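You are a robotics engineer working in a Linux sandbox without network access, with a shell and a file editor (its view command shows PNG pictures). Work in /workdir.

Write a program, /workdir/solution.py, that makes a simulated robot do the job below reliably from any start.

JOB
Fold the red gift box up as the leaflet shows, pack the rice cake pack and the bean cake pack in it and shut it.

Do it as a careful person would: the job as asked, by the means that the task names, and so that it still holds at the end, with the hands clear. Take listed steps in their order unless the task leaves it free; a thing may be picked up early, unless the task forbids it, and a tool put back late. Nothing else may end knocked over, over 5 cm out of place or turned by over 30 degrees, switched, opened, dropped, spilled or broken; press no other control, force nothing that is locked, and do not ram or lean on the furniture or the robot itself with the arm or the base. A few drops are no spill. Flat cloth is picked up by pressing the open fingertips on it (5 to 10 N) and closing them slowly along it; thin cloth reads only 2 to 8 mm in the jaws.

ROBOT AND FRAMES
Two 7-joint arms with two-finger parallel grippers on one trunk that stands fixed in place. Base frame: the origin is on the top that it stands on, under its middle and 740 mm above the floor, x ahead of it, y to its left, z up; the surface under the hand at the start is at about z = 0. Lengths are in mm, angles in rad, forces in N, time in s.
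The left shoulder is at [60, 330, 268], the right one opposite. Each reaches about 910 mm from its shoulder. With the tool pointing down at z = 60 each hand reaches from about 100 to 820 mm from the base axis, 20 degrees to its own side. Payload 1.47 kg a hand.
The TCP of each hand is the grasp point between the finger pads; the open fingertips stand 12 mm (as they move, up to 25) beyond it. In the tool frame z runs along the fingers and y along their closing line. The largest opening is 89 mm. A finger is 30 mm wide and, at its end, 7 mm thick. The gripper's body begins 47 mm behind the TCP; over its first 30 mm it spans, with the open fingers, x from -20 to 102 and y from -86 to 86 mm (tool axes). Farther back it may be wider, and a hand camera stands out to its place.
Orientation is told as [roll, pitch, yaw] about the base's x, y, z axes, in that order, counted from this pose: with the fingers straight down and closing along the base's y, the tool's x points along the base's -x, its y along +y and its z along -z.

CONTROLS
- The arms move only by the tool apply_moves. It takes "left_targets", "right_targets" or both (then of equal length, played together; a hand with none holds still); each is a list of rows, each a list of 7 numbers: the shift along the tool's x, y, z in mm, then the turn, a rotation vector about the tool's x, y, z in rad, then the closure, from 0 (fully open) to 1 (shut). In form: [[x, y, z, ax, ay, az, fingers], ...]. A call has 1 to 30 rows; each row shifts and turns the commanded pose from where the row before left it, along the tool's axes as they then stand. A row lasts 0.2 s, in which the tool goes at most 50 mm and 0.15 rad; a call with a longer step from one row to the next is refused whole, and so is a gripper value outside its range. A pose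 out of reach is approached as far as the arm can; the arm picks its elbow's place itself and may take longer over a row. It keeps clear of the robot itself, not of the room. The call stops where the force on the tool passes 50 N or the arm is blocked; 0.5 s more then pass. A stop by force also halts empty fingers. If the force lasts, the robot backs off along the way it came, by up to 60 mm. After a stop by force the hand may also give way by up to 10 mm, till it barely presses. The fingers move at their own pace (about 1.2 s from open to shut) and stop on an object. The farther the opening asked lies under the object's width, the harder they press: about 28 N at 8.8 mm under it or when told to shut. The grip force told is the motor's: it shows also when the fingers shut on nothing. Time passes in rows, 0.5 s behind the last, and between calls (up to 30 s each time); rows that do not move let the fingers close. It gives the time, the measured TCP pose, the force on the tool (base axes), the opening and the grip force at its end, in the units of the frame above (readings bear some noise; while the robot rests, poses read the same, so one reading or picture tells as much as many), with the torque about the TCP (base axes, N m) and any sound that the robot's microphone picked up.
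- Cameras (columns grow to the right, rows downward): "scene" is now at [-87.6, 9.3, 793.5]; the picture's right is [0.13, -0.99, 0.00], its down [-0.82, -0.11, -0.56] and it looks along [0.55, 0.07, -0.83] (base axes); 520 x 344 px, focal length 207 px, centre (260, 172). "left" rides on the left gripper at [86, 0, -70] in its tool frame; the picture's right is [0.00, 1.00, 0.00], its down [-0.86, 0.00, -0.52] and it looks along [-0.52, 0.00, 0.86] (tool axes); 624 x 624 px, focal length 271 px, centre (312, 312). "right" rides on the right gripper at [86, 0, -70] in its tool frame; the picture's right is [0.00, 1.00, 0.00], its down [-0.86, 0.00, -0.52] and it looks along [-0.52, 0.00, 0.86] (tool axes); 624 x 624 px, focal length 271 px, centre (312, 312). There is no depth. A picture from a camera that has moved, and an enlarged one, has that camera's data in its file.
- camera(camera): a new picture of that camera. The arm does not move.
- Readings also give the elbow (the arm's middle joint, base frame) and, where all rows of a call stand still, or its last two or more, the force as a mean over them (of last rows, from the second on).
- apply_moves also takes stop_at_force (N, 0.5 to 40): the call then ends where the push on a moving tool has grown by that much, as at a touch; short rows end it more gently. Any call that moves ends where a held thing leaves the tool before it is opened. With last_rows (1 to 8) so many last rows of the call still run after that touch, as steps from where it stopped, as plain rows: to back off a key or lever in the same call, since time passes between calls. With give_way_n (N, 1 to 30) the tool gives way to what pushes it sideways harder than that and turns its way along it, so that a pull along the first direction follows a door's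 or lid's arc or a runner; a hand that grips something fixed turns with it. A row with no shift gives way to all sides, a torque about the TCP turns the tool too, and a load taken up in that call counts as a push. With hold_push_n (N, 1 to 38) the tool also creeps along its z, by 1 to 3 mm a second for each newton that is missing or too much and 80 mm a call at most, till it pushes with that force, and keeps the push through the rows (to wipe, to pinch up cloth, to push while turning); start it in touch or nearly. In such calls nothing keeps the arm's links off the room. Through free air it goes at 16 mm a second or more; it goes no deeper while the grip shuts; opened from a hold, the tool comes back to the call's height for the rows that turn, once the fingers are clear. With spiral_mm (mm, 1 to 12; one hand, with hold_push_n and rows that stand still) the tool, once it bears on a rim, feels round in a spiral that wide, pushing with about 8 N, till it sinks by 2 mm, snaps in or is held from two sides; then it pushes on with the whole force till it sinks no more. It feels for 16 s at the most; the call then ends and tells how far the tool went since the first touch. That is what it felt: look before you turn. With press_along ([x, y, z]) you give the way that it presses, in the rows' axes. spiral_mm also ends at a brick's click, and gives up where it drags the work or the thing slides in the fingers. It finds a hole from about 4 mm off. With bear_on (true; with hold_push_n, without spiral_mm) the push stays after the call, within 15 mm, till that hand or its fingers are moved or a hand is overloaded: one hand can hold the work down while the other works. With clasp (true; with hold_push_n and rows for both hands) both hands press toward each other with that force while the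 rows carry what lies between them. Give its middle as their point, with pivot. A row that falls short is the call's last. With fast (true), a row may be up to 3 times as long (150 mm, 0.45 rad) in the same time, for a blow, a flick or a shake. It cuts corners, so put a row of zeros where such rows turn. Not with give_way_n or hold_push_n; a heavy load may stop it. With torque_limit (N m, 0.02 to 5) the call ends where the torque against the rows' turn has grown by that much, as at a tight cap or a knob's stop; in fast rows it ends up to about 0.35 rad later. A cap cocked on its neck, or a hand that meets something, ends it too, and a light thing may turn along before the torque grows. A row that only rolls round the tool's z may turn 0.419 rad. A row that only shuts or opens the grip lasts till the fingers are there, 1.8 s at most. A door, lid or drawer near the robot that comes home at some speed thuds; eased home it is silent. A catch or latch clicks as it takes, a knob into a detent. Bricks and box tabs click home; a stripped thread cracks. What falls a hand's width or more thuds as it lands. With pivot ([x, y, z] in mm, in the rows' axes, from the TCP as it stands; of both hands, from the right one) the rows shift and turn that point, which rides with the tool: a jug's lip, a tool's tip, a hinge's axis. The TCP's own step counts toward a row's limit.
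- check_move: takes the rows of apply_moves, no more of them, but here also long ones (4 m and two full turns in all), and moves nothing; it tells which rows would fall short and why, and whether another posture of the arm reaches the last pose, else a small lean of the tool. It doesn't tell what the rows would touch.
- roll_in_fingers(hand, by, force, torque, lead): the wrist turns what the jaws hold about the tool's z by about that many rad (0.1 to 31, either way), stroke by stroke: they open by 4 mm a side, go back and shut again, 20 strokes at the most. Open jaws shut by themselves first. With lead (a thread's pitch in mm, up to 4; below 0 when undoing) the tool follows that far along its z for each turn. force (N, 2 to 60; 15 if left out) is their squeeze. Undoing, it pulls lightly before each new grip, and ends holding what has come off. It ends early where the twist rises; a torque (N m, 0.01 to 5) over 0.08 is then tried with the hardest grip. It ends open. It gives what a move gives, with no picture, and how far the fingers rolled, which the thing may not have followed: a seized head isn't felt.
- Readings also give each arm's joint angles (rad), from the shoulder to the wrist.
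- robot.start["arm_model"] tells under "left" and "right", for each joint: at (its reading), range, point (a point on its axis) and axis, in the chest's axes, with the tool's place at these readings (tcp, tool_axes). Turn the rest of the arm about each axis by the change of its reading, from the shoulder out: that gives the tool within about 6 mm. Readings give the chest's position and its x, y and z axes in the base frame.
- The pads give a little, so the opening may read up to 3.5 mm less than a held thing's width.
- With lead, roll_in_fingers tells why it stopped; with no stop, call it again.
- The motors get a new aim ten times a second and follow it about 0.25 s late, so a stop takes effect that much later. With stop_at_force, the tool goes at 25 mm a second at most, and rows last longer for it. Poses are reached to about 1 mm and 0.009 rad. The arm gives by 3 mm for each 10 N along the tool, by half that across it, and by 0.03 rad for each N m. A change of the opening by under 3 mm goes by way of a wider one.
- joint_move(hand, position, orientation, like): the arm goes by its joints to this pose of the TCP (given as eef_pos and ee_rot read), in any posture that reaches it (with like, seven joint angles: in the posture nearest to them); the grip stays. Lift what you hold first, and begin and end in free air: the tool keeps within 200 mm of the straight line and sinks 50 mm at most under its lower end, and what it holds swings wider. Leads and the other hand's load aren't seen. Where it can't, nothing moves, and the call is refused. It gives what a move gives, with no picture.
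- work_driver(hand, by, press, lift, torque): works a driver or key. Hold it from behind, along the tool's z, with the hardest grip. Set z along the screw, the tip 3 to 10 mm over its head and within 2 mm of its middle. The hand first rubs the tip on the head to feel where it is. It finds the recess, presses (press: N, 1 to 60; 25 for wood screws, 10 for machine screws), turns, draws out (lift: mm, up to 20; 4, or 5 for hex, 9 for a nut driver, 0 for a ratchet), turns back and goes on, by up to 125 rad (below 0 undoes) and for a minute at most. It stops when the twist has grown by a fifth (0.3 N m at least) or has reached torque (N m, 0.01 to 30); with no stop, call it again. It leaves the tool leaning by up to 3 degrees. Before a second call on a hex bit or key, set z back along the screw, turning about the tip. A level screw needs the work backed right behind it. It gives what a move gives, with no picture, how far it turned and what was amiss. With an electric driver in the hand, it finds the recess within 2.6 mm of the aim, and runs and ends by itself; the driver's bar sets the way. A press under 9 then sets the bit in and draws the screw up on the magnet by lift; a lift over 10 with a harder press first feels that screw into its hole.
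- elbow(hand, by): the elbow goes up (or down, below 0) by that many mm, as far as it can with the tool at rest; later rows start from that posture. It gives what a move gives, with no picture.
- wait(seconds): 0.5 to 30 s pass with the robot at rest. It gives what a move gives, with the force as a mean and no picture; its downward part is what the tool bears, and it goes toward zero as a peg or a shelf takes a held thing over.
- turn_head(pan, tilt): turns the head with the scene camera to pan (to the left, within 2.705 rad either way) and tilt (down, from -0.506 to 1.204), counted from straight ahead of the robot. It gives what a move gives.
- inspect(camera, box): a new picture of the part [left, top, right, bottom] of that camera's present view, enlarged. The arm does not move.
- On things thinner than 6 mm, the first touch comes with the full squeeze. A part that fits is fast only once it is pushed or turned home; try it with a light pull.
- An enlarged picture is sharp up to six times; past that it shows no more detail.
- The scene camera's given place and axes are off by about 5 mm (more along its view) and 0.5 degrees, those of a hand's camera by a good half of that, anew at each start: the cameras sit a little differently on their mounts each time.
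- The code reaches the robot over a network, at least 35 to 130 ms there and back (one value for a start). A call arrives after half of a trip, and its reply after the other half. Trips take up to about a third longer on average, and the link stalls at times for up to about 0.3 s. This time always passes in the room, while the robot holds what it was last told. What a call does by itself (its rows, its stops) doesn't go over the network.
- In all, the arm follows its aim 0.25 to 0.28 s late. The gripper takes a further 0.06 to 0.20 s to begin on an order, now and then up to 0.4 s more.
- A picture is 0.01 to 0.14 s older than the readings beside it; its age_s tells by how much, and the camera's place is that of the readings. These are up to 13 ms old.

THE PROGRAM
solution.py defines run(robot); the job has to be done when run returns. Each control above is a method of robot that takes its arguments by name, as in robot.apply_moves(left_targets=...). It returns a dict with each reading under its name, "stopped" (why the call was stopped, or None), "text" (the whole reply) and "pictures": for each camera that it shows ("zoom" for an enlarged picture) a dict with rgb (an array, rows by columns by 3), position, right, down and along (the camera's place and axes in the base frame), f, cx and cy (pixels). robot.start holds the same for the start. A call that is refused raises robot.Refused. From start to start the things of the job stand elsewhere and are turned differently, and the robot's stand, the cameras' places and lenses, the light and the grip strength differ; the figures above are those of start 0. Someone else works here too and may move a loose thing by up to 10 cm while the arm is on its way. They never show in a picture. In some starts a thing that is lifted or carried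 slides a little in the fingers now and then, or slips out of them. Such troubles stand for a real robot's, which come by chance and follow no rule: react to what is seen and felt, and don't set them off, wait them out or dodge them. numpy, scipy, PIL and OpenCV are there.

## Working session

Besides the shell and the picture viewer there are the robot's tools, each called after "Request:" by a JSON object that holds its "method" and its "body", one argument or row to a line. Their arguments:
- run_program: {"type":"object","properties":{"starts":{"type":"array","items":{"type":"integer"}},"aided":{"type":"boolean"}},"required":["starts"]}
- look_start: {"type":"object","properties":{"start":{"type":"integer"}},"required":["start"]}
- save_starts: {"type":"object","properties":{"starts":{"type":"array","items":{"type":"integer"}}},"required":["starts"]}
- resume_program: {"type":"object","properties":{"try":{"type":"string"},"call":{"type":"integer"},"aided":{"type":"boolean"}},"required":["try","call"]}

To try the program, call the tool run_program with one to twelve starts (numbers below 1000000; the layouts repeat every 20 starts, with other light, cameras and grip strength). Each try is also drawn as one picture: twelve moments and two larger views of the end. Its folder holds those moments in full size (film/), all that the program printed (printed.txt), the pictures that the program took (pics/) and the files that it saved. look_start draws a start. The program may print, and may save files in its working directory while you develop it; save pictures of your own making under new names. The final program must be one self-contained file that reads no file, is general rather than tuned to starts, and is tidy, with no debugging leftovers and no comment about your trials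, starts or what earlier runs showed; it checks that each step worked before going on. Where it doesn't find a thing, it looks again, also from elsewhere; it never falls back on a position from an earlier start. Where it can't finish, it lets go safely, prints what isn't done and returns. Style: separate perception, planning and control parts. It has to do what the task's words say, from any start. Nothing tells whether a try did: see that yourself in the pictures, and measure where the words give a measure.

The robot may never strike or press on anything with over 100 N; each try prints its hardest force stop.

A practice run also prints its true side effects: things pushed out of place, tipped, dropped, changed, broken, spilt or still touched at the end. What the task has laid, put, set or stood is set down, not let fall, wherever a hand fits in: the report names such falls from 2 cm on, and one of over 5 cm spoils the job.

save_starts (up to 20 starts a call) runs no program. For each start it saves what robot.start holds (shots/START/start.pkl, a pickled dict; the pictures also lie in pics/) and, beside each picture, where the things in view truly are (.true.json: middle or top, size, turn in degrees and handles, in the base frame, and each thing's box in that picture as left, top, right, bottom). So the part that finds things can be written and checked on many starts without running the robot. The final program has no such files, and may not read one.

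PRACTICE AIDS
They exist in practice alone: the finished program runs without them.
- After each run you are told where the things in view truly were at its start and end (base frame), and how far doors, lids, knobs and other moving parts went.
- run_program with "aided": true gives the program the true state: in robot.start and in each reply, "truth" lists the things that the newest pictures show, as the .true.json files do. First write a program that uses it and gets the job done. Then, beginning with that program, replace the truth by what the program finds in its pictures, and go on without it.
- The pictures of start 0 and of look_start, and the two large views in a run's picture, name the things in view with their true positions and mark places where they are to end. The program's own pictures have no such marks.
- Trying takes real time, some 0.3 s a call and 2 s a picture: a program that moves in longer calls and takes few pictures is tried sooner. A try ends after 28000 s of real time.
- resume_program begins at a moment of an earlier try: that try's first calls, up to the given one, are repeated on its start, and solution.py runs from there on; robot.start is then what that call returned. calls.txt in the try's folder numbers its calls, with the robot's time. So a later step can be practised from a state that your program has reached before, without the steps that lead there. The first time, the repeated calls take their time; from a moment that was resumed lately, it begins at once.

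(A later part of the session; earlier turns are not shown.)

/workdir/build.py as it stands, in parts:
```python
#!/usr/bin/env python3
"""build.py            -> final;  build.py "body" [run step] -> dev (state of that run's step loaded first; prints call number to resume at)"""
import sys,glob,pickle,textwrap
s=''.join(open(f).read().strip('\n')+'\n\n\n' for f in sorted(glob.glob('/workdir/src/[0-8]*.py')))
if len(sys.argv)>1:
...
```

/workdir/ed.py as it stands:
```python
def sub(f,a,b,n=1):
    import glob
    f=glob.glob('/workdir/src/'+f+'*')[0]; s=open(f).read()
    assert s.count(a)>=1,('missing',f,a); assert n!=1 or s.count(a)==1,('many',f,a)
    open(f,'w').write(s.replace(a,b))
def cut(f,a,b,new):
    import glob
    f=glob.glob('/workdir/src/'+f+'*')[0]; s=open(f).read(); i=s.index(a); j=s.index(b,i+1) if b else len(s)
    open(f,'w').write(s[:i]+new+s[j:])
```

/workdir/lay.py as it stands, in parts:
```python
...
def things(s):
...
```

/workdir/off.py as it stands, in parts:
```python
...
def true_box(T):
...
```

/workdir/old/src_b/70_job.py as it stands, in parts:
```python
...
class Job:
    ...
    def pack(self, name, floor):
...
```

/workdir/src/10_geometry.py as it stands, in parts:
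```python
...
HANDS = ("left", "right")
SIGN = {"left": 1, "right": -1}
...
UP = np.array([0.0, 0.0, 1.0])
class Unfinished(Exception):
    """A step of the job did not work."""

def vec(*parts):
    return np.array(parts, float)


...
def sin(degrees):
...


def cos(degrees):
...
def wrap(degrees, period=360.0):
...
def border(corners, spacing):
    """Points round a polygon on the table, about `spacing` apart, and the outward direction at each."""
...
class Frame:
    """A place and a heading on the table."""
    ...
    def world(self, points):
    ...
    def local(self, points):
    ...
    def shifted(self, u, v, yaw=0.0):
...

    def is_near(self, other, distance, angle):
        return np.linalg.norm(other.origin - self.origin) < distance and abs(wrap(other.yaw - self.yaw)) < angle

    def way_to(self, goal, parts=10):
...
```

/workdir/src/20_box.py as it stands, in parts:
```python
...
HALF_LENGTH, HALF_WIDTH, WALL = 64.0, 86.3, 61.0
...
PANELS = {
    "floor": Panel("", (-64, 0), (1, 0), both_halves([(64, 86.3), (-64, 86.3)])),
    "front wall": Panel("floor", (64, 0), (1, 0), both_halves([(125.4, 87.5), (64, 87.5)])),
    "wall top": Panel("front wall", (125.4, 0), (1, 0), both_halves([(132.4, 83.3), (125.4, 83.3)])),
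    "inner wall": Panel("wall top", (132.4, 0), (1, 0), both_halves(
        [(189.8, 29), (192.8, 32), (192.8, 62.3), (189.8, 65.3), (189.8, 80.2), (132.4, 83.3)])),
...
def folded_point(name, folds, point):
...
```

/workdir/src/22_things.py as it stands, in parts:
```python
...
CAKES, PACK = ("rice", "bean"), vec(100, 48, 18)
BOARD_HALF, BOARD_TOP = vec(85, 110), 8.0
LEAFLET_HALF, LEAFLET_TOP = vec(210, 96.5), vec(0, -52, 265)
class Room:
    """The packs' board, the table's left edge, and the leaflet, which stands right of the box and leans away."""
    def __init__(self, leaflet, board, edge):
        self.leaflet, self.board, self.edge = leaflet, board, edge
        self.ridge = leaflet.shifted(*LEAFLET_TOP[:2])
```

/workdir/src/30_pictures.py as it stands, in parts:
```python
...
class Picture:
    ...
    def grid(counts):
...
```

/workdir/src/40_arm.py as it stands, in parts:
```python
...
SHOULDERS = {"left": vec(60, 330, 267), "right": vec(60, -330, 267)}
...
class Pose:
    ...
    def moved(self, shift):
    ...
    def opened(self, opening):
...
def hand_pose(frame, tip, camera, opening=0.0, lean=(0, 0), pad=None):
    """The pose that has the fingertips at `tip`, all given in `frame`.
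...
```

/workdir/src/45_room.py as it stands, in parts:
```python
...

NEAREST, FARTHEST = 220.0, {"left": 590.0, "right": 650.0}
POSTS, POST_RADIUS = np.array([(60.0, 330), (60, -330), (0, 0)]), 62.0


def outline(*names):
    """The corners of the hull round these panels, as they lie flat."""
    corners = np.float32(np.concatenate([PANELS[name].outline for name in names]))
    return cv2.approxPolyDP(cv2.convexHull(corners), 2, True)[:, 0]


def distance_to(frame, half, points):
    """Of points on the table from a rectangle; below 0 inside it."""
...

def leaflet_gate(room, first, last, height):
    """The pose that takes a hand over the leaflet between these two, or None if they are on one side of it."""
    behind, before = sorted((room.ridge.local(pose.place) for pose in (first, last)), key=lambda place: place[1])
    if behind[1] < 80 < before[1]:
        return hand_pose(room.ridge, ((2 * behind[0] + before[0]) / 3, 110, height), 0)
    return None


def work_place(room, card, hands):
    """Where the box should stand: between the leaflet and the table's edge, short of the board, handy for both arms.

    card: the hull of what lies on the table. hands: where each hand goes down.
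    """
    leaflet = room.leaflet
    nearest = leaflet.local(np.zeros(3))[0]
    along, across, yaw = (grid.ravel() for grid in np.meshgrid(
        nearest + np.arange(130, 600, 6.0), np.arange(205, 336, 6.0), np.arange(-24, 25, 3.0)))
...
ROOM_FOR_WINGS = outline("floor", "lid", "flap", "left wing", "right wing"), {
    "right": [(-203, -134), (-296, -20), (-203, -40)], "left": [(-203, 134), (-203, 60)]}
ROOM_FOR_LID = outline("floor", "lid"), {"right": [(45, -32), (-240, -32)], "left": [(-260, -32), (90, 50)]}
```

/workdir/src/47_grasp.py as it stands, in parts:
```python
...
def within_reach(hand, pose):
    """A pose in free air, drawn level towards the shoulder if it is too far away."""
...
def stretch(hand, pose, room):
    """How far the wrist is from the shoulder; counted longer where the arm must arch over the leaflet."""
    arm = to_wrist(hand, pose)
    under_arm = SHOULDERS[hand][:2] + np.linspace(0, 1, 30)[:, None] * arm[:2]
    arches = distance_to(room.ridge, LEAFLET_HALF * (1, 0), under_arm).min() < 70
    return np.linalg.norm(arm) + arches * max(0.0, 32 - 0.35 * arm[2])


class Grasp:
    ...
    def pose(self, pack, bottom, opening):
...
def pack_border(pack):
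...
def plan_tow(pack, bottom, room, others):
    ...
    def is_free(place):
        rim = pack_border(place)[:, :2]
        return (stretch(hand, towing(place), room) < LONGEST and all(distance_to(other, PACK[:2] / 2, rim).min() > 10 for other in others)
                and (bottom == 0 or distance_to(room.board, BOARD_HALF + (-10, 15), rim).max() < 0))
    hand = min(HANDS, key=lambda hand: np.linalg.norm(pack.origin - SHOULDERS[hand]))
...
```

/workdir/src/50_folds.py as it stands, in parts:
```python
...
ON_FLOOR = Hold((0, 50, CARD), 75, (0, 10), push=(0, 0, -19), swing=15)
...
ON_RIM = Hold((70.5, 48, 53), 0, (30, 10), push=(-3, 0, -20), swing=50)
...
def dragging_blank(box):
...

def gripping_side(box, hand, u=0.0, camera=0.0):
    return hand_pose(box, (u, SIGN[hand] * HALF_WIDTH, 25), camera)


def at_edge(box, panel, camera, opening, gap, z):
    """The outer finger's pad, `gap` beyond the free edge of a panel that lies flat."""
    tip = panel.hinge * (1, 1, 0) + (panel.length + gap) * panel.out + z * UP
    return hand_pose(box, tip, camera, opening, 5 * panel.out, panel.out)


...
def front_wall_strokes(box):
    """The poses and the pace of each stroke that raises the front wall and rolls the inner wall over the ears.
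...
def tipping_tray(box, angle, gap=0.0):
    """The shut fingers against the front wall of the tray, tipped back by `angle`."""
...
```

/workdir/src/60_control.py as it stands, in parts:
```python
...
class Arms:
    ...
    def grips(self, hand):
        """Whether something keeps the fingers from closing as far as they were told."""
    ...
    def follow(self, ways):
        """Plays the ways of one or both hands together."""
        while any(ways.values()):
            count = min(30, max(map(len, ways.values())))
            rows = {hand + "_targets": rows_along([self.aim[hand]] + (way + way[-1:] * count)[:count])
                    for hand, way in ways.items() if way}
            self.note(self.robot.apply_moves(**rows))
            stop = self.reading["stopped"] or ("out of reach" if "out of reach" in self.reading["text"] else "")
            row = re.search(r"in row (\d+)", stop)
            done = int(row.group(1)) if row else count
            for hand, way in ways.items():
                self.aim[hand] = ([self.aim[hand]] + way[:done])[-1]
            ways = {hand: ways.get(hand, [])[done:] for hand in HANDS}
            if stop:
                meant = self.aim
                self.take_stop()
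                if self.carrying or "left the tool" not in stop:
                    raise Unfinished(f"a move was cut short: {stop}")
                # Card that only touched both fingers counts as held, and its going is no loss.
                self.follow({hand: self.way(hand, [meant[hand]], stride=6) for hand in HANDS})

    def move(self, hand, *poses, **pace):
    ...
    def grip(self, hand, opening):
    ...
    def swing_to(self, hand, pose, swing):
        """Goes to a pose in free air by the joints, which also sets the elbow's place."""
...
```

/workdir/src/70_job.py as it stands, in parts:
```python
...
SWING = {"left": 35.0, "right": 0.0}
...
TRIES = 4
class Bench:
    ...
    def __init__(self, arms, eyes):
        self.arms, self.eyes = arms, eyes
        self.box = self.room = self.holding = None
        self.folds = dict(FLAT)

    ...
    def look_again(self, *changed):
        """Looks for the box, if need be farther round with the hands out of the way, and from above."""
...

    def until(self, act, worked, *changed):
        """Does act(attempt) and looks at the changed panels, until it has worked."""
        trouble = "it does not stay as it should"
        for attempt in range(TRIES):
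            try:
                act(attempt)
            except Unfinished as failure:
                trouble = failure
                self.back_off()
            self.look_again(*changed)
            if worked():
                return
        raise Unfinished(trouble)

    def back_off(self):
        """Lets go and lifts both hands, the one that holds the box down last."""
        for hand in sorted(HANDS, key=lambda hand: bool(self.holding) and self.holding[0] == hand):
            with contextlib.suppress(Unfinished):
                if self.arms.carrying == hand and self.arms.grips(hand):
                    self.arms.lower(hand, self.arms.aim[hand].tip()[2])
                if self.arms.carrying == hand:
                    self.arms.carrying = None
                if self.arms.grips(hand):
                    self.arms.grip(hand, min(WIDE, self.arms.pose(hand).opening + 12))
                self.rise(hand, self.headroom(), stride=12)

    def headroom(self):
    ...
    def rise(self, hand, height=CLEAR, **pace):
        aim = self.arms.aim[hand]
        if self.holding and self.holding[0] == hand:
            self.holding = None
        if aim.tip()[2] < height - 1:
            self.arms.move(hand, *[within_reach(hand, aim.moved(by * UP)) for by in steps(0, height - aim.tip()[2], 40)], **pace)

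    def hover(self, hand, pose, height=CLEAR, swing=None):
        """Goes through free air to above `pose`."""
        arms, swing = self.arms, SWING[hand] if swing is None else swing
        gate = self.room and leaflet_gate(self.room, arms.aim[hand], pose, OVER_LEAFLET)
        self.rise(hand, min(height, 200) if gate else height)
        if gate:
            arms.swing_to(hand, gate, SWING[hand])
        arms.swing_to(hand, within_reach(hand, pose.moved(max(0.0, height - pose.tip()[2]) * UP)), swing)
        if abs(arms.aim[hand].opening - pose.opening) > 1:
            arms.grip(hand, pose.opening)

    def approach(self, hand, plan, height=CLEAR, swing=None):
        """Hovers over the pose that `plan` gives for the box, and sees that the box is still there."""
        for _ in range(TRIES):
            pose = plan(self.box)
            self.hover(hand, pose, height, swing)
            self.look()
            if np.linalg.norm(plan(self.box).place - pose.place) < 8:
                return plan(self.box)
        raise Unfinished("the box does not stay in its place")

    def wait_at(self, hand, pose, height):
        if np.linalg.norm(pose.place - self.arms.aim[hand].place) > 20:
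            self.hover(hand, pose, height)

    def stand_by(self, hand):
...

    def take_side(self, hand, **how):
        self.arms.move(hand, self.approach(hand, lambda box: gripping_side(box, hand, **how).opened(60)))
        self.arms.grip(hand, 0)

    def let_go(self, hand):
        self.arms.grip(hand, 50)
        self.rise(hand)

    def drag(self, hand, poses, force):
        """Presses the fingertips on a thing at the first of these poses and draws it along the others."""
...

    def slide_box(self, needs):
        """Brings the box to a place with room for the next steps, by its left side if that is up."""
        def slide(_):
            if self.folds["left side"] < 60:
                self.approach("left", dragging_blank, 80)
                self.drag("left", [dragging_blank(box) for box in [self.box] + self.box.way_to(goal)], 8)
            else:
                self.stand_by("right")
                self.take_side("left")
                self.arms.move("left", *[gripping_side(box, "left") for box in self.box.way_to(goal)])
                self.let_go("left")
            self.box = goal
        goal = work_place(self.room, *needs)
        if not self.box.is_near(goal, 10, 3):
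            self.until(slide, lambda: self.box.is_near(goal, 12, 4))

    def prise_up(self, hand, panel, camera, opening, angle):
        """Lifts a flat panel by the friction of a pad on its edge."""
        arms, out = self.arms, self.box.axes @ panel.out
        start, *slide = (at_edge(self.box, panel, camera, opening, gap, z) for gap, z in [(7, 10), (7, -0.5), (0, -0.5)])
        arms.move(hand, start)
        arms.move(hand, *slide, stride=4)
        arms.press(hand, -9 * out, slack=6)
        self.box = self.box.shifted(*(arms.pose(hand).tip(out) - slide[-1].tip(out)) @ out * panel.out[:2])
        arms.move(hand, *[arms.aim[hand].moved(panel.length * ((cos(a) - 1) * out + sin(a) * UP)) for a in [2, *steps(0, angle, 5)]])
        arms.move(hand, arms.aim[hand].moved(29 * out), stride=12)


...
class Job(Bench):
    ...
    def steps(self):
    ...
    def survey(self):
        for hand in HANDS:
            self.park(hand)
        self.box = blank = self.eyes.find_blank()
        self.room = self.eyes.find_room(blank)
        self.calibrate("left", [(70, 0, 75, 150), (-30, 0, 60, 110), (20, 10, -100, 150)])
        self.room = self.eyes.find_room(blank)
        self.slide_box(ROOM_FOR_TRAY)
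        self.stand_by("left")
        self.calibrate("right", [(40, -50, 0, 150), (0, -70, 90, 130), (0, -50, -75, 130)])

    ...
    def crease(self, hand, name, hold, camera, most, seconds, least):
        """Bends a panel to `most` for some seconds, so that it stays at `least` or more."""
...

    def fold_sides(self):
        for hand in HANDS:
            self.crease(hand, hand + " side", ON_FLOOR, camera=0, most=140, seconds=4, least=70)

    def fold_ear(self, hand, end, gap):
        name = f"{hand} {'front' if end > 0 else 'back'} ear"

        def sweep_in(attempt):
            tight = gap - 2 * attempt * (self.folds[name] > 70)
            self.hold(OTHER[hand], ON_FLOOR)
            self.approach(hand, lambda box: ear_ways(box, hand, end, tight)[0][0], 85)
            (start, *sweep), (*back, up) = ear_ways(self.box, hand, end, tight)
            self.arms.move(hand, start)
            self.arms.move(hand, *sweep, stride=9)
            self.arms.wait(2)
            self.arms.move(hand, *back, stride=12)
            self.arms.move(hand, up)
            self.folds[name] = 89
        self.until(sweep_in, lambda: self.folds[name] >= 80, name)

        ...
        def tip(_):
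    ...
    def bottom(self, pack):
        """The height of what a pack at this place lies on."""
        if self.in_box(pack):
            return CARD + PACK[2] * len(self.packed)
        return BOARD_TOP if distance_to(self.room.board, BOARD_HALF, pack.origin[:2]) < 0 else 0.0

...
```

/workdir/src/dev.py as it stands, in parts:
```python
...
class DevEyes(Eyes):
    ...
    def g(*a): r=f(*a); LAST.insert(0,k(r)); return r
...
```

```bash
cd /workdir; export OMP_NUM_THREADS=1 OPENBLAS_NUM_THREADS=1; cp -r src old/src_c
cat > e1.py <<'E'
from ed import *
cut('45','def work_place',None,'''class Needs:
    """The room that some steps need: for the panels that lie on the table, and where each hand goes down."""

    def __init__(self, panels, **hands):
        corners = np.float32(np.concatenate([PANELS[name].outline for name in panels]))
        self.card, self.hands = cv2.approxPolyDP(cv2.convexHull(corners), 2, True)[:, 0], hands

    def unmet(self, room, centres, yaws):
        """How much is lacking, for a box at each of these places."""
        def placed(points):
            (u, v), c, s = np.asarray(points, float).T, cos(yaws)[:, None], sin(yaws)[:, None]
            return centres[:, None] + np.stack([c * u - s * v, s * u + c * v], axis=-1)

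        def lack(distances, wanted):
            return np.maximum(wanted - distances.min(axis=1), 0) ** 2

        def from_edge(points):
            return (room.edge.origin[:2] - points) @ room.edge.axes[:2, 1]

        rim, outward = (placed(part[:, :2]) for part in border(self.card, 30))
        card = np.concatenate([placed(self.card), rim], axis=1)
        cost = lack(from_edge(card), -10) + 10 * lack(room.from_board(card), 20) + 10 * lack(room.from_leaflet(card), 15)
        for post in POSTS:
            from_post = np.sum((post - rim) * (outward - centres[:, None]), axis=-1).max(axis=1, keepdims=True)
            cost += 5 * lack(from_post, POST_RADIUS + 3)
        for hand, points in self.hands.items():
            fingers = placed(points)
            reach = np.linalg.norm(fingers - SHOULDERS[hand][:2], axis=-1)
            cost += 10 * lack(room.from_board(fingers), 25) + 5 * lack(from_edge(fingers), 20)
            cost += lack(room.from_leaflet(fingers), 50) + 0.3 * lack(reach, NEAREST) + lack(-reach, -FARTHEST[hand])
        return cost

    def are_met(self, room, box):
        return self.unmet(room, box.origin[None, :2], vec(box.yaw))[0] < 200

    def best_place(self, room):
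        """Between the leaflet and the table's edge, short of the board, and handy for both arms."""
        leaflet = room.leaflet
        along, across, yaw = (grid.ravel() for grid in np.meshgrid(
            np.arange(130, 600, 6.0), np.arange(205, 336, 6.0), np.arange(-24, 25, 3.0)))
        centres = leaflet.world(np.c_[leaflet.local(np.zeros(3))[0] + along, across, 0 * along])[:, :2]
        awkward = 0.03 * (across - 290) ** 2 + 0.5 * yaw ** 2 + 0.002 * (along - 420) ** 2
        best = np.argmin(awkward + self.unmet(room, centres, leaflet.yaw + yaw))
        return Frame(*centres[best], leaflet.yaw + yaw[best])


FOR_FIRST_FOLD = Needs(["floor"], left=[(0, 147)], right=[(0, -50)])
FOR_TRAY = Needs(PANELS, left=[(200, -30), (200, 10), (0, 147), (-60, 110)],
                 right=[(0, -147), (115, -130), (-115, -130), (56, -68), (0, -50)])
FOR_WINGS = Needs(["floor", "lid", "flap", "left wing", "right wing"],
                  left=[(-203, 134), (-203, 60), (60, 0)], right=[(-203, -134), (-296, -20), (-203, -40)])
FOR_LID = Needs(["floor", "lid"], left=[(-260, -32), (90, 50)], right=[(45, -32), (-240, -32)])
''')
cut('45','def outline','def leaflet_gate','')
sub('10','''    def is_near(self''','''    def distance(self, half, points):
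        """Of points on the table from a rectangle round this place; below 0 inside it."""
        beyond = np.abs((points[..., :2] - self.origin[:2]) @ self.axes[:2, :2]) - half[:2]
        return np.linalg.norm(np.maximum(beyond, 0), axis=-1) + np.minimum(beyond.max(axis=-1), 0)

    def is_near(self''')
sub('22','''        self.ridge = leaflet.shifted(*LEAFLET_TOP[:2])
''','''        self.ridge = leaflet.shifted(*LEAFLET_TOP[:2])

    def from_board(self, points):
        return self.board.distance(BOARD_HALF, points)

    def from_leaflet(self, points):
        return self.leaflet.distance(LEAFLET_HALF, points)
''')
sub('47','distance_to(room.ridge, LEAFLET_HALF * (1, 0), under_arm)','room.ridge.distance(LEAFLET_HALF * (1, 0), under_arm)')
sub('47','distance_to(other, PACK[:2] / 2, rim)','other.distance(PACK / 2, rim)')
sub('47','distance_to(room.board, BOARD_HALF + (-10, 15), rim)','room.board.distance(BOARD_HALF + (-10, 15), rim)')
sub('47','pack_border(place)[:, :2]','pack_border(place)')
sub('70','distance_to(self.room.board, BOARD_HALF, pack.origin[:2])','self.room.from_board(pack.origin)')
cut('50','def gripping_side','def at_edge','''def gripping_side(box, hand, u=0.0, camera=0.0, tilt=0.0):
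    """The fingers round a side of the tray, which is tipped back by `tilt`."""
    edge = folded_point("floor", {"floor": tilt}, (u + 0.6 * tilt, SIGN[hand] * HALF_WIDTH, WALL))
    return hand_pose(box, edge - (36 - tilt / 5) * UP, camera)


''')
sub('70','self.box = self.room = self.holding = None','self.box = self.place = self.room = self.holding = None')
cut('70','    def until(','    def back_off','''    def repeat(self, act, worked, *changed):
        """Does act(attempt) and looks at the changed panels, until it has worked."""
        trouble = "it does not stay as it should"
        for attempt in range(TRIES):
            try:
                act(attempt)
            except Unfinished as failure:
                trouble = failure
                self.back_off()
            self.look_again(*changed)
            if worked():
                return
        raise Unfinished(trouble)

    def until(self, act, worked, *changed):
        """The same, with the box brought back to its place before each attempt if it has left it."""
        def act_in_place(attempt):
            self.keep_in_place()
            act(attempt)
        self.repeat(act_in_place, worked, *changed)

''')
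cut('70','        if aim.tip()[2] < height - 1:','    def hover','''        if aim.tip()[2] < height - 1:
            way = [within_reach(hand, aim.moved(by * UP)) for by in steps(0, height - aim.tip()[2], 40)]
            try:
                self.arms.move(hand, *way, **pace)
            except OutOfReach:
                self.arms.swing_to(hand, way[-1], SWING[hand])

''')
cut('70','            if np.linalg.norm(plan(self.box).place - pose.place) < 8:','    def wait_at','''            off = np.linalg.norm(plan(self.box).place - pose.place)
            if off < 8:
                return plan(self.box)
            if off > 25:
                break
        raise Unfinished("the box has been moved")

''')
cut('70','    def take_side','    def let_go','''    def take_side(self, hand, **how):
        self.arms.move(hand, self.approach(hand, lambda box: gripping_side(box, hand, **how).opened(60), self.headroom()))
        self.arms.grip(hand, 0)
        if not self.arms.grips(hand):
            raise Unfinished("the box's side is not in the fingers")

''')
cut('70','    def slide_box','    def prise_up','''    def drag_blank(self, _):
        self.stand_by("right") if self.holding else None
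        self.approach("left", dragging_blank, 80)
        self.drag("left", [dragging_blank(box) for box in [self.box] + self.box.way_to(self.place)], 8)

    def slide_tray(self, _):
        tilt = self.folds["floor"]
        self.stand_by("right")
        self.take_side("left", tilt=tilt)
        self.arms.move("left", *[gripping_side(box, "left", tilt=tilt) for box in self.box.way_to(self.place)])
        self.let_go("left")
        self.box = self.place

    def keep_in_place(self, distance=25, angle=8):
        """Slides the box to its place by the left side. While that is flat, it only needs the room to fold it."""
        if self.folds["left side"] < 60:
            if not FOR_FIRST_FOLD.are_met(self.room, self.box):
                self.repeat(self.drag_blank, lambda: FOR_FIRST_FOLD.are_met(self.room, self.box) or self.box.is_near(self.place, 15, 5))
        elif not self.box.is_near(self.place, distance, angle):
            self.repeat(self.slide_tray, lambda: self.box.is_near(self.place, 12, 4))

    def make_room(self, needs):
        self.place = needs.best_place(self.room)
        self.keep_in_place(10, 3)

''')
sub('70','        self.stand_by("right") if self.holding else None\n','')
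sub('70','''        self.arms.grip(hand, 50)
        self.rise(hand)''','''        self.arms.grip(hand, 50)
        self.rise(hand, self.headroom())''')
sub('70','self.slide_box(ROOM_FOR_','self.make_room(FOR_',0)
cut('70','    def fold_sides','    def fold_ear(','''    def fold_sides(self):
        for hand in HANDS:
            self.keep_in_place(10, 3)
            self.crease(hand, hand + " side", ON_FLOOR, camera=0, most=140, seconds=4, least=70)

''')
cut('70','''        if self.folds["left side"] < 60:
            if not FOR_FIRST''','''    def make_room''','''        def can_begin():
            return FOR_FIRST_FOLD.are_met(self.room, self.box) or self.box.is_near(self.place, 20, 7)
        if self.folds["left side"] < 60:
            if not self.holding and not can_begin():
                self.repeat(self.drag_blank, can_begin)
        elif not self.box.is_near(self.place, distance, angle):
            self.repeat(self.slide_tray, lambda: self.box.is_near(self.place, 12, 4))

''')
sub('10','''def vec(''','''class OutOfReach(Unfinished):
    """An arm could not get to where it was sent."""


def vec(''')
sub('60','''                if self.carrying or "left the tool" not in stop:''','''                if stop == "out of reach":
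                    raise OutOfReach("a pose is out of reach")
                if self.carrying or "left the tool" not in stop:''')
E
python3 e1.py
cat > wp.py <<'E'
from off import *
from lay import things
import time
def room(s):
    T=things(s); l=T.get('leaflet') or {4:dict(centre=[275,-100],yaw=180),12:dict(centre=[300,-105],yaw=180)}[s]; r,g=T['rice cake pack'],T['bean cake pack']; c=(np.array(r['centre'])+g['centre'])/2
    return Room(Frame(*l['centre'][:2],wrap(l['yaw']+180)),Frame(*c[:2],r['yaw']),Frame(0,0,-45).shifted(0,485) if s==14 else Frame(0,392,0))
if __name__=='__main__':
  for s in [x for x in range(20) if x!=13]:
    R=room(s); out=[]; T=things(s); b=true_box(T)[0]
    out.append('%d'%FOR_FIRST_FOLD.unmet(R,b.origin[None,:2],vec(b.yaw))[0])
    P=[N.best_place(R) for N in(FOR_TRAY,FOR_WINGS,FOR_LID)]
    out+=['(%d,%d,%d)'%(*p.origin[:2],p.yaw) for p in P]
    out.append('tip %d rim %d fw %d'%(stretch('left',tipping_tray(P[1],0,10),R),stretch('left',ON_RIM.pose(P[2],'left'),R),max(stretch('left',p,R) for ps,_ in front_wall_strokes(P[0]) for p in ps)))
    print(s,*out,sep=' | ')
E
python3 wp.py; grep -n "take_side" runs/049_start19/log.txt runs/048_start8/log.txt | cut -c1-120
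```

```text
0 | 72 | (330,182,10) | (468,196,-5) | (444,184,1) | tip 548 rim 527 fw 457
1 | 0 | (320,204,18) | (452,206,-3) | (410,207,9) | tip 529 rim 475 fw 427
2 | 0 | (414,189,1) | (486,184,1) | (444,183,1) | tip 560 rim 527 fw 561
3 | 0 | (358,179,1) | (478,169,-2) | (442,170,-2) | tip 558 rim 532 fw 506
4 | 0 | (364,195,3) | (484,189,0) | (448,183,0) | tip 558 rim 532 fw 506
5 | 119 | (374,216,15) | (502,251,12) | (376,211,15) | tip 554 rim 427 fw 490
6 | 26 | (408,164,-8) | (461,151,-8) | (455,151,-8) | tip 554 rim 559 fw 575
7 | 0 | (356,209,11) | (471,207,-4) | (429,194,5) | tip 548 rim 503 fw 481
8 | 0 | (399,174,7) | (495,180,7) | (400,168,7) | tip 559 rim 470 fw 534
9 | 0 | (389,203,5) | (491,206,5) | (426,195,5) | tip 556 rim 500 fw 527
10 | 0 | (418,212,0) | (484,206,0) | (436,194,3) | tip 556 rim 513 fw 565
11 | 23 | (342,175,3) | (454,157,-9) | (448,152,-6) | tip 547 rim 548 fw 485
12 | 0 | (418,190,0) | (484,184,0) | (448,184,0) | tip 559 rim 532 fw 566
14 | 0 | (336,53,-47) | (426,-51,-47) | (405,-29,-47) | tip 659 rim 649 fw 604
15 | 0 | (427,204,-4) | (474,195,-4) | (461,178,-4) | tip 553 rim 554 fw 581
16 | 0 | (328,175,7) | (466,176,-5) | (442,183,1) | tip 549 rim 525 fw 462
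17 | 0 | (351,174,2) | (465,160,-7) | (452,155,-7) | tip 554 rim 553 fw 497
18 | 0 | (381,200,2) | (489,198,2) | (441,190,2) | tip 559 rim 521 fw 525
19 | 3057 | (381,225,7) | (495,233,7) | (401,210,10) | tip 555 rim 464 fw 515
runs/049_start19/log.txt:197:252 279 take_side R 359,135,51 w60 F0,0,0 o0 e-1 c157f 
runs/049_start19/log.txt:198:253 281 take_side R 358,134,51 w3 F0,1,1 o0 e-1 c158f sR=90 box=376,225,2,y9,t0
runs/049_start19/log.txt:266:326 365 take_side L 351,301,50 w60 F1,0,-1 o0 e18 
runs/049_start19/log.txt:267:327 366 take_side L 351,301,51 w3 F1,0,1 o0 e18 box=366,216,2,y8,t0
runs/049_start19/log.txt:384:471 537 take_side L 492,320,48 w60 F0,0,0 o0 e-4 
runs/049_start19/log.txt:385:472 538 take_side L 492,320,48 w3 F1,0,1 o0 e-4 box=502,234,2,y6,t0
runs/048_start8/log.txt:158:202 251 take_side R 386,76,50 w59 F0,0,0 o0 e0 c135u 
runs/048_start8/log.txt:159:203 253 take_side R 386,76,50 w3 F-1,0,0 o0 e0 c135u sR=90 box=403,167,2,y9,t0
runs/048_start8/log.txt:221:270 337 take_side L 383,247,49 w60 F-1,0,0 o0 e14 
runs/048_start8/log.txt:222:271 339 take_side L 383,247,49 w3 F0,0,1 o0 e14 box=398,161,2,y9,t0
runs/048_start8/log.txt:333:409 505 take_side L 484,258,51 w60 F0,-1,0 o0 e-4 
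runs/048_start8/log.txt:334:410 507 take_side L 484,258,51 w3 F0,1,2 o0 e-4 box=494,172,2,y7,t0
```

```bash
cd /workdir; export OMP_NUM_THREADS=1 OPENBLAS_NUM_THREADS=1
cat > e1.py <<'E'
from ed import *
sub('45','(-203, 60), (60, 0)]','(-203, 60)]')
sub('45','''        for post in POSTS:''','''        cost += lack(-np.linalg.norm(centres[:, None] - SHOULDERS["left"][:2], axis=-1), -FARTHEST["floor"])
        for post in POSTS:''')
sub('45','"right": 650.0}','"right": 650.0, "floor": 485.0}')
E
python3 e1.py; python3 wp.py | grep -E "^(14|19)"; grep -h "take_side" runs/04*/log.txt | grep -o " w[0-9] " | sort | uniq -c; ./build.py "steps()"
```

```text
14 | 2401 | (336,53,-47) | (397,-20,-47) | (397,-20,-47) | tip 617 rim 637 fw 604
19 | 3057 | (381,225,7) | (495,233,7) | (401,210,10) | tip 555 rim 464 fw 515
     33  w3 
```

```bash
cd /workdir; export OMP_NUM_THREADS=1 OPENBLAS_NUM_THREADS=1
cat > e1.py <<'E'
from ed import *
sub('45','''        cost += lack(-np.linalg.norm(centres[:, None] - SHOULDERS["left"][:2], axis=-1), -FARTHEST["floor"])
''','')
sub('45','''        best = np.argmin(awk''','''        awkward += np.maximum(np.linalg.norm(centres - SHOULDERS["left"][:2], axis=1) - FARTHEST["floor"], 0) ** 2
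        best = np.argmin(awk''')
sub('45','"floor": 485.0','"floor": 475.0')
sub('45','''            cost += lack(room.from_leaflet(fingers), 50) + 0.3''','''            cost += lack(room.from_leaflet(fingers), 50) + 0.3 * lack(np.linalg.norm(fingers - MAST, axis=-1), 210)
            cost += 0.3''')
sub('45','POSTS, POST_RADIUS = np.array([(60.0, 330), (60, -330), (0, 0)]), 62.0','''MAST = vec(0, 0)
POSTS, POST_RADIUS = [MAST, SHOULDERS["left"][:2], SHOULDERS["right"][:2]], 62.0''')
E
python3 e1.py; sed -i "s|    print(s,\*out|    q=pushing_panel(P[1],PANELS['right wing'],0,163); out.append('mast %d'%np.hypot(*(q.place-247*q.axes[:,2])[:2]))\n    print(s,*out|" wp.py; python3 wp.py | grep -E "^(0|1|14|16|19) "; ./build.py "steps()"
```

```text
0 | 72 | (330,182,10) | (468,196,-5) | (444,184,1) | tip 548 rim 527 fw 457 | mast 262
1 | 0 | (320,204,18) | (452,206,-3) | (410,207,9) | tip 529 rim 475 fw 427 | mast 252
14 | 0 | (358,74,-53) | (415,12,-53) | (389,-11,-44) | tip 611 rim 621 fw 612 | mast 189
16 | 0 | (328,175,7) | (466,176,-5) | (442,183,1) | tip 549 rim 525 fw 462 | mast 256
19 | 3057 | (381,225,7) | (495,233,7) | (407,211,10) | tip 555 rim 470 fw 515 | mast 319
```

Request:
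{"method": "run_program", "body": {
  "starts": [20,21,22,23,25,26,27,30,31,34,35,36],
  "aided": true
}}

```text
start 20: the program ran to its end; ended at 456 s after 382 calls; force stops 0; side effects: none; picture: runs/050_start20/film.png
truly, at the start (base frame, mm): red gift box middle [276.0, 161.0, 2.0], turned 95.0 degrees; rice cake pack middle [721.0, 221.0, 17.0], turned 136.0 degrees; red gift box inside top [275.0, 161.0, 3.0], turned 95.0 degrees; bean cake pack middle [652.0, 149.0, 17.0], turned 136.0 degrees; leaflet middle [275.0, -108.0, 133.0], turned -179.0 degrees; red gift box left front ear middle [376.0, 52.0, 2.0], turned to -0.0 degrees (shut 90.0, open 0.0); red gift box right front ear middle [357.0, 285.0, 2.0], turned to -0.0 degrees (shut 90.0, open 0.0); red gift box left side middle [286.0, 44.0, 2.0], turned to -0.0 degrees (shut 90.0, open 0.0); red gift box right side middle [267.0, 278.0, 2.0], turned to -0.0 degrees (shut 90.0, open 0.0); red gift box left back ear middle [196.0, 37.0, 2.0], turned to 0.0 degrees (shut 90.0, open 0.0); red gift box wall top middle [405.0, 171.0, 2.0], turned to -0.0 degrees (shut 90.0, open 0.0); red gift box front wall middle [371.0, 169.0, 2.0], turned to -0.0 degrees (shut 90.0, open 0.0); red gift box inner wall middle [438.0, 174.0, 2.0], turned to -0.0 degrees (shut 90.0, open 0.0); red gift box right back ear middle [177.0, 270.0, 2.0], turned to 0.0 degrees (shut 90.0, open 0.0); red gift box back wall middle [182.0, 153.0, 2.0], turned to -0.0 degrees (shut 90.0, open 0.0); red gift box left lid wing middle [98.0, 42.0, 2.0], turned to 0.0 degrees (shut 90.0, open 0.0)
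truly, at the end (base frame, mm): red gift box middle [329.0, 189.0, 2.0], turned 105.0 degrees; rice cake pack middle [721.0, 221.0, 17.0], turned 136.0 degrees; red gift box inside top [327.0, 188.0, 3.0], turned 105.0 degrees; bean cake pack middle [652.0, 149.0, 17.0], turned 136.0 degrees; red gift box inner wall middle [430.0, 216.0, 51.0], turned to 70.8 degrees (shut 90.0, open 0.0); red gift box wall top middle [448.0, 220.0, 26.0], turned to 40.1 degrees (shut 90.0, open 0.0); red gift box left back ear middle [285.0, 112.0, 37.0], turned to 87.3 degrees (shut 90.0, open 0.0); red gift box left side middle [353.0, 100.0, 32.0], turned to 79.6 degrees (shut 90.0, open 0.0); red gift box left front ear middle [405.0, 144.0, 37.0], turned to 87.5 degrees (shut 90.0, open 0.0); red gift box front wall middle [419.0, 212.0, 12.0], turned to 20.3 degrees (shut 90.0, open 0.0); red gift box right front ear middle [372.0, 266.0, 38.0], turned to 89.5 degrees (shut 90.0, open 0.0); red gift box back wall middle [237.0, 165.0, 2.0], turned to -0.0 degrees (shut 90.0, open 0.0); red gift box right side middle [305.0, 279.0, 32.0], turned to 77.8 degrees (shut 90.0, open 0.0); red gift box right back ear middle [253.0, 235.0, 38.0], turned to 88.7 degrees (shut 90.0, open 0.0); leaflet middle [275.0, -108.0, 133.0], turned -179.0 degrees; red gift box left lid wing middle [175.0, 41.0, 2.0], turned to 0.4 degrees (shut 90.0, open 0.0)
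truly, parts that move: red gift box left front ear turns from 90 (shut) to 0 (open) degrees: -0 at the start, -5.3 to 155.7 on the way, 87.5 at the end; red gift box right front ear turns from 90 (shut) to 0 (open) degrees: -0 at the start, -5.6 to 161.8 on the way, 89.5 at the end; red gift box left side turns from 90 (shut) to 0 (open) degrees: -0 at the start, -0 to 137.4 on the way, 79.6 at the end; red gift box right side turns from 90 (shut) to 0 (open) degrees: -0 at the start, -0 to 137.5 on the way, 77.8 at the end; red gift box left back ear turns from 90 (shut) to 0 (open) degrees: 0 at the start, -5.3 to 156.4 on the way, 87.3 at the end; red gift box wall top turns from 90 (shut) to 0 (open) degrees: -0 at the start, -0 to 70.4 on the way, 40.1 at the end; red gift box front wall turns from 90 (shut) to 0 (open) degrees: -0 at the start, -0 to 90.4 on the way, 20.3 at the end; red gift box inner wall turns from 90 (shut) to 0 (open) degrees: -0 at the start, -0 to 122.1 on the way, 70.8 at the end
FAILED 382 300:the left hand met nothing to press on 338:the left hand met nothing to press on 376:the left hand met nothing to press on 382:the left hand met nothing to press on

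start 21: the program ran to its end; ended at 314 s after 269 calls; force stops 0; side effects: none; picture: runs/050_start21/film.png
truly, at the start (base frame, mm): red gift box middle [294.0, 168.0, 2.0], turned 95.0 degrees; rice cake pack middle [631.0, 221.0, 17.0], turned -56.0 degrees; red gift box inside top [292.0, 168.0, 3.0], turned 95.0 degrees; bean cake pack middle [713.0, 278.0, 17.0], turned -56.0 degrees; red gift box right front ear middle [373.0, 293.0, 2.0], turned to -0.0 degrees (shut 90.0, open 0.0); red gift box left front ear middle [394.0, 60.0, 2.0], turned to -0.0 degrees (shut 90.0, open 0.0); red gift box right side middle [284.0, 285.0, 2.0], turned to -0.0 degrees (shut 90.0, open 0.0); racket charging dock middle [840.0, -230.0, 301.0], turned -90.0 degrees; leaflet middle [283.0, -90.0, 133.0], turned -174.0 degrees; red gift box inner wall middle [455.0, 183.0, 2.0], turned to -0.0 degrees (shut 90.0, open 0.0); red gift box wall top middle [422.0, 180.0, 2.0], turned to -0.0 degrees (shut 90.0, open 0.0); red gift box front wall middle [388.0, 177.0, 2.0], turned to -0.0 degrees (shut 90.0, open 0.0); red gift box left side middle [304.0, 52.0, 2.0], turned to -0.0 degrees (shut 90.0, open 0.0); bamboo board middle [672.0, 249.0, 6.0], turned -56.0 degrees; red gift box right back ear middle [194.0, 277.0, 2.0], turned to 0.0 degrees (shut 90.0, open 0.0); mosquito racket middle [840.0, -230.0, 509.0], turned -90.0 degrees
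truly, at the end (base frame, mm): red gift box middle [320.0, 197.0, 2.0], turned 106.0 degrees; rice cake pack middle [631.0, 221.0, 17.0], turned -56.0 degrees; red gift box inside top [318.0, 197.0, 3.0], turned 106.0 degrees; bean cake pack middle [713.0, 278.0, 17.0], turned -56.0 degrees; red gift box left side middle [345.0, 108.0, 31.0], turned to 77.6 degrees (shut 90.0, open 0.0); red gift box right back ear middle [223.0, 243.0, 36.0], turned to 48.7 degrees (shut 90.0, open 0.0); red gift box left back ear middle [278.0, 118.0, 38.0], turned to 88.1 degrees (shut 90.0, open 0.0); red gift box left front ear middle [397.0, 153.0, 38.0], turned to 86.6 degrees (shut 90.0, open 0.0); red gift box right side middle [294.0, 286.0, 32.0], turned to 78.1 degrees (shut 90.0, open 0.0); red gift box back wall middle [228.0, 171.0, 2.0], turned to 0.0 degrees (shut 90.0, open 0.0); red gift box right front ear middle [360.0, 276.0, 37.0], turned to 89.9 degrees (shut 90.0, open 0.0); red gift box front wall middle [411.0, 224.0, 2.0], turned to 0.0 degrees (shut 90.0, open 0.0); red gift box lid middle [143.0, 146.0, 2.0], turned to -0.0 degrees (shut 90.0, open 0.0); red gift box right lid wing middle [111.0, 245.0, 2.0], turned to 0.1 degrees (shut 90.0, open 0.0); red gift box wall top middle [443.0, 233.0, 2.0], turned to -0.0 degrees (shut 90.0, open 0.0); red gift box inner wall middle [475.0, 242.0, 2.0], turned to -0.0 degrees (shut 90.0, open 0.0)
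truly, parts that move: red gift box right front ear turns from 90 (shut) to 0 (open) degrees: -0 at the start, -4.5 to 159.8 on the way, 89.9 at the end; red gift box left front ear turns from 90 (shut) to 0 (open) degrees: -0 at the start, -5.3 to 154.7 on the way, 86.6 at the end; red gift box right side turns from 90 (shut) to 0 (open) degrees: -0 at the start, -0 to 137 on the way, 78.1 at the end; red gift box inner wall turns from 90 (shut) to 0 (open) degrees: -0 at the start, -0 to -0 on the way, -0 at the end; red gift box wall top turns from 90 (shut) to 0 (open) degrees: -0 at the start, -0 to -0 on the way, -0 at the end; red gift box front wall turns from 90 (shut) to 0 (open) degrees: -0 at the start, -0 to 0.1 on the way, 0 at the end; red gift box left side turns from 90 (shut) to 0 (open) degrees: -0 at the start, -0 to 137.4 on the way, 77.6 at the end; red gift box right back ear turns from 90 (shut) to 0 (open) degrees: 0 at the start, -4.5 to 85.5 on the way, 48.7 at the end
FAILED 269 179:a pose is out of reach 207:a pose is out of reach 234:a pose is out of reach 263:a pose is out of reach

start 22: the program ran to its end; ended at 640 s after 533 calls; force stops 0; side effects: none; picture: runs/050_start22/film.png
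truly, at the start (base frame, mm): red gift box middle [395.0, 160.0, 2.0], turned 75.0 degrees; rice cake pack middle [736.0, 85.0, 17.0], turned -31.0 degrees; red gift box inside top [394.0, 160.0, 3.0], turned 75.0 degrees; bean cake pack middle [788.0, 171.0, 17.0], turned -31.0 degrees; leaflet middle [344.0, -107.0, 133.0], turned -179.0 degrees; red gift box left front ear middle [452.0, 23.0, 2.0], turned to -0.0 degrees (shut 90.0, open 0.0); red gift box right back ear middle [339.0, 296.0, 2.0], turned to 0.0 degrees (shut 90.0, open 0.0); red gift box right side middle [426.0, 273.0, 2.0], turned to -0.0 degrees (shut 90.0, open 0.0); red gift box inner wall middle [552.0, 117.0, 2.0], turned to -0.0 degrees (shut 90.0, open 0.0); red gift box wall top middle [519.0, 126.0, 2.0], turned to -0.0 degrees (shut 90.0, open 0.0); red gift box left side middle [365.0, 46.0, 2.0], turned to -0.0 degrees (shut 90.0, open 0.0); red gift box right front ear middle [513.0, 249.0, 2.0], turned to -0.0 degrees (shut 90.0, open 0.0); red gift box front wall middle [487.0, 135.0, 2.0], turned to -0.0 degrees (shut 90.0, open 0.0); red gift box right lid wing middle [242.0, 309.0, 2.0], turned to 0.0 degrees (shut 90.0, open 0.0); red gift box back wall middle [304.0, 184.0, 2.0], turned to -0.0 degrees (shut 90.0, open 0.0); red gift box lid middle [217.0, 208.0, 2.0], turned to -0.0 degrees (shut 90.0, open 0.0)
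truly, at the end (base frame, mm): red gift box middle [442.0, 183.0, 2.0], turned 92.0 degrees; red gift box left lid wing middle [441.0, 103.0, 41.0], turned to 93.4 degrees (shut 90.0, open 0.0); red gift box right lid wing middle [436.0, 264.0, 41.0], turned to 93.7 degrees (shut 90.0, open 0.0); red gift box left side middle [445.0, 97.0, 32.0], turned to 89.2 degrees (shut 90.0, open 0.0); red gift box right side middle [439.0, 270.0, 32.0], turned to 89.7 degrees (shut 90.0, open 0.0); red gift box left front ear middle [505.0, 128.0, 32.0], turned to 89.6 degrees (shut 90.0, open 0.0); red gift box wall top middle [503.0, 185.0, 63.0], turned to 87.7 degrees (shut 90.0, open 0.0); red gift box lid middle [435.0, 183.0, 63.0], turned to 91.6 degrees (shut 90.0, open 0.0); red gift box left back ear middle [383.0, 124.0, 32.0], turned to 89.5 degrees (shut 90.0, open 0.0); red gift box lid flap middle [495.0, 185.0, 38.0], turned to 88.2 degrees (shut 90.0, open 0.0); leaflet middle [344.0, -107.0, 133.0], turned -179.0 degrees; red gift box inner wall middle [499.0, 185.0, 33.0], turned to 91.6 degrees (shut 90.0, open 0.0); red gift box front wall middle [506.0, 185.0, 32.0], turned to 89.5 degrees (shut 90.0, open 0.0); red gift box back wall middle [377.0, 181.0, 32.0], turned to 87.9 degrees (shut 90.0, open 0.0); bamboo board middle [762.0, 128.0, 6.0], turned -31.0 degrees
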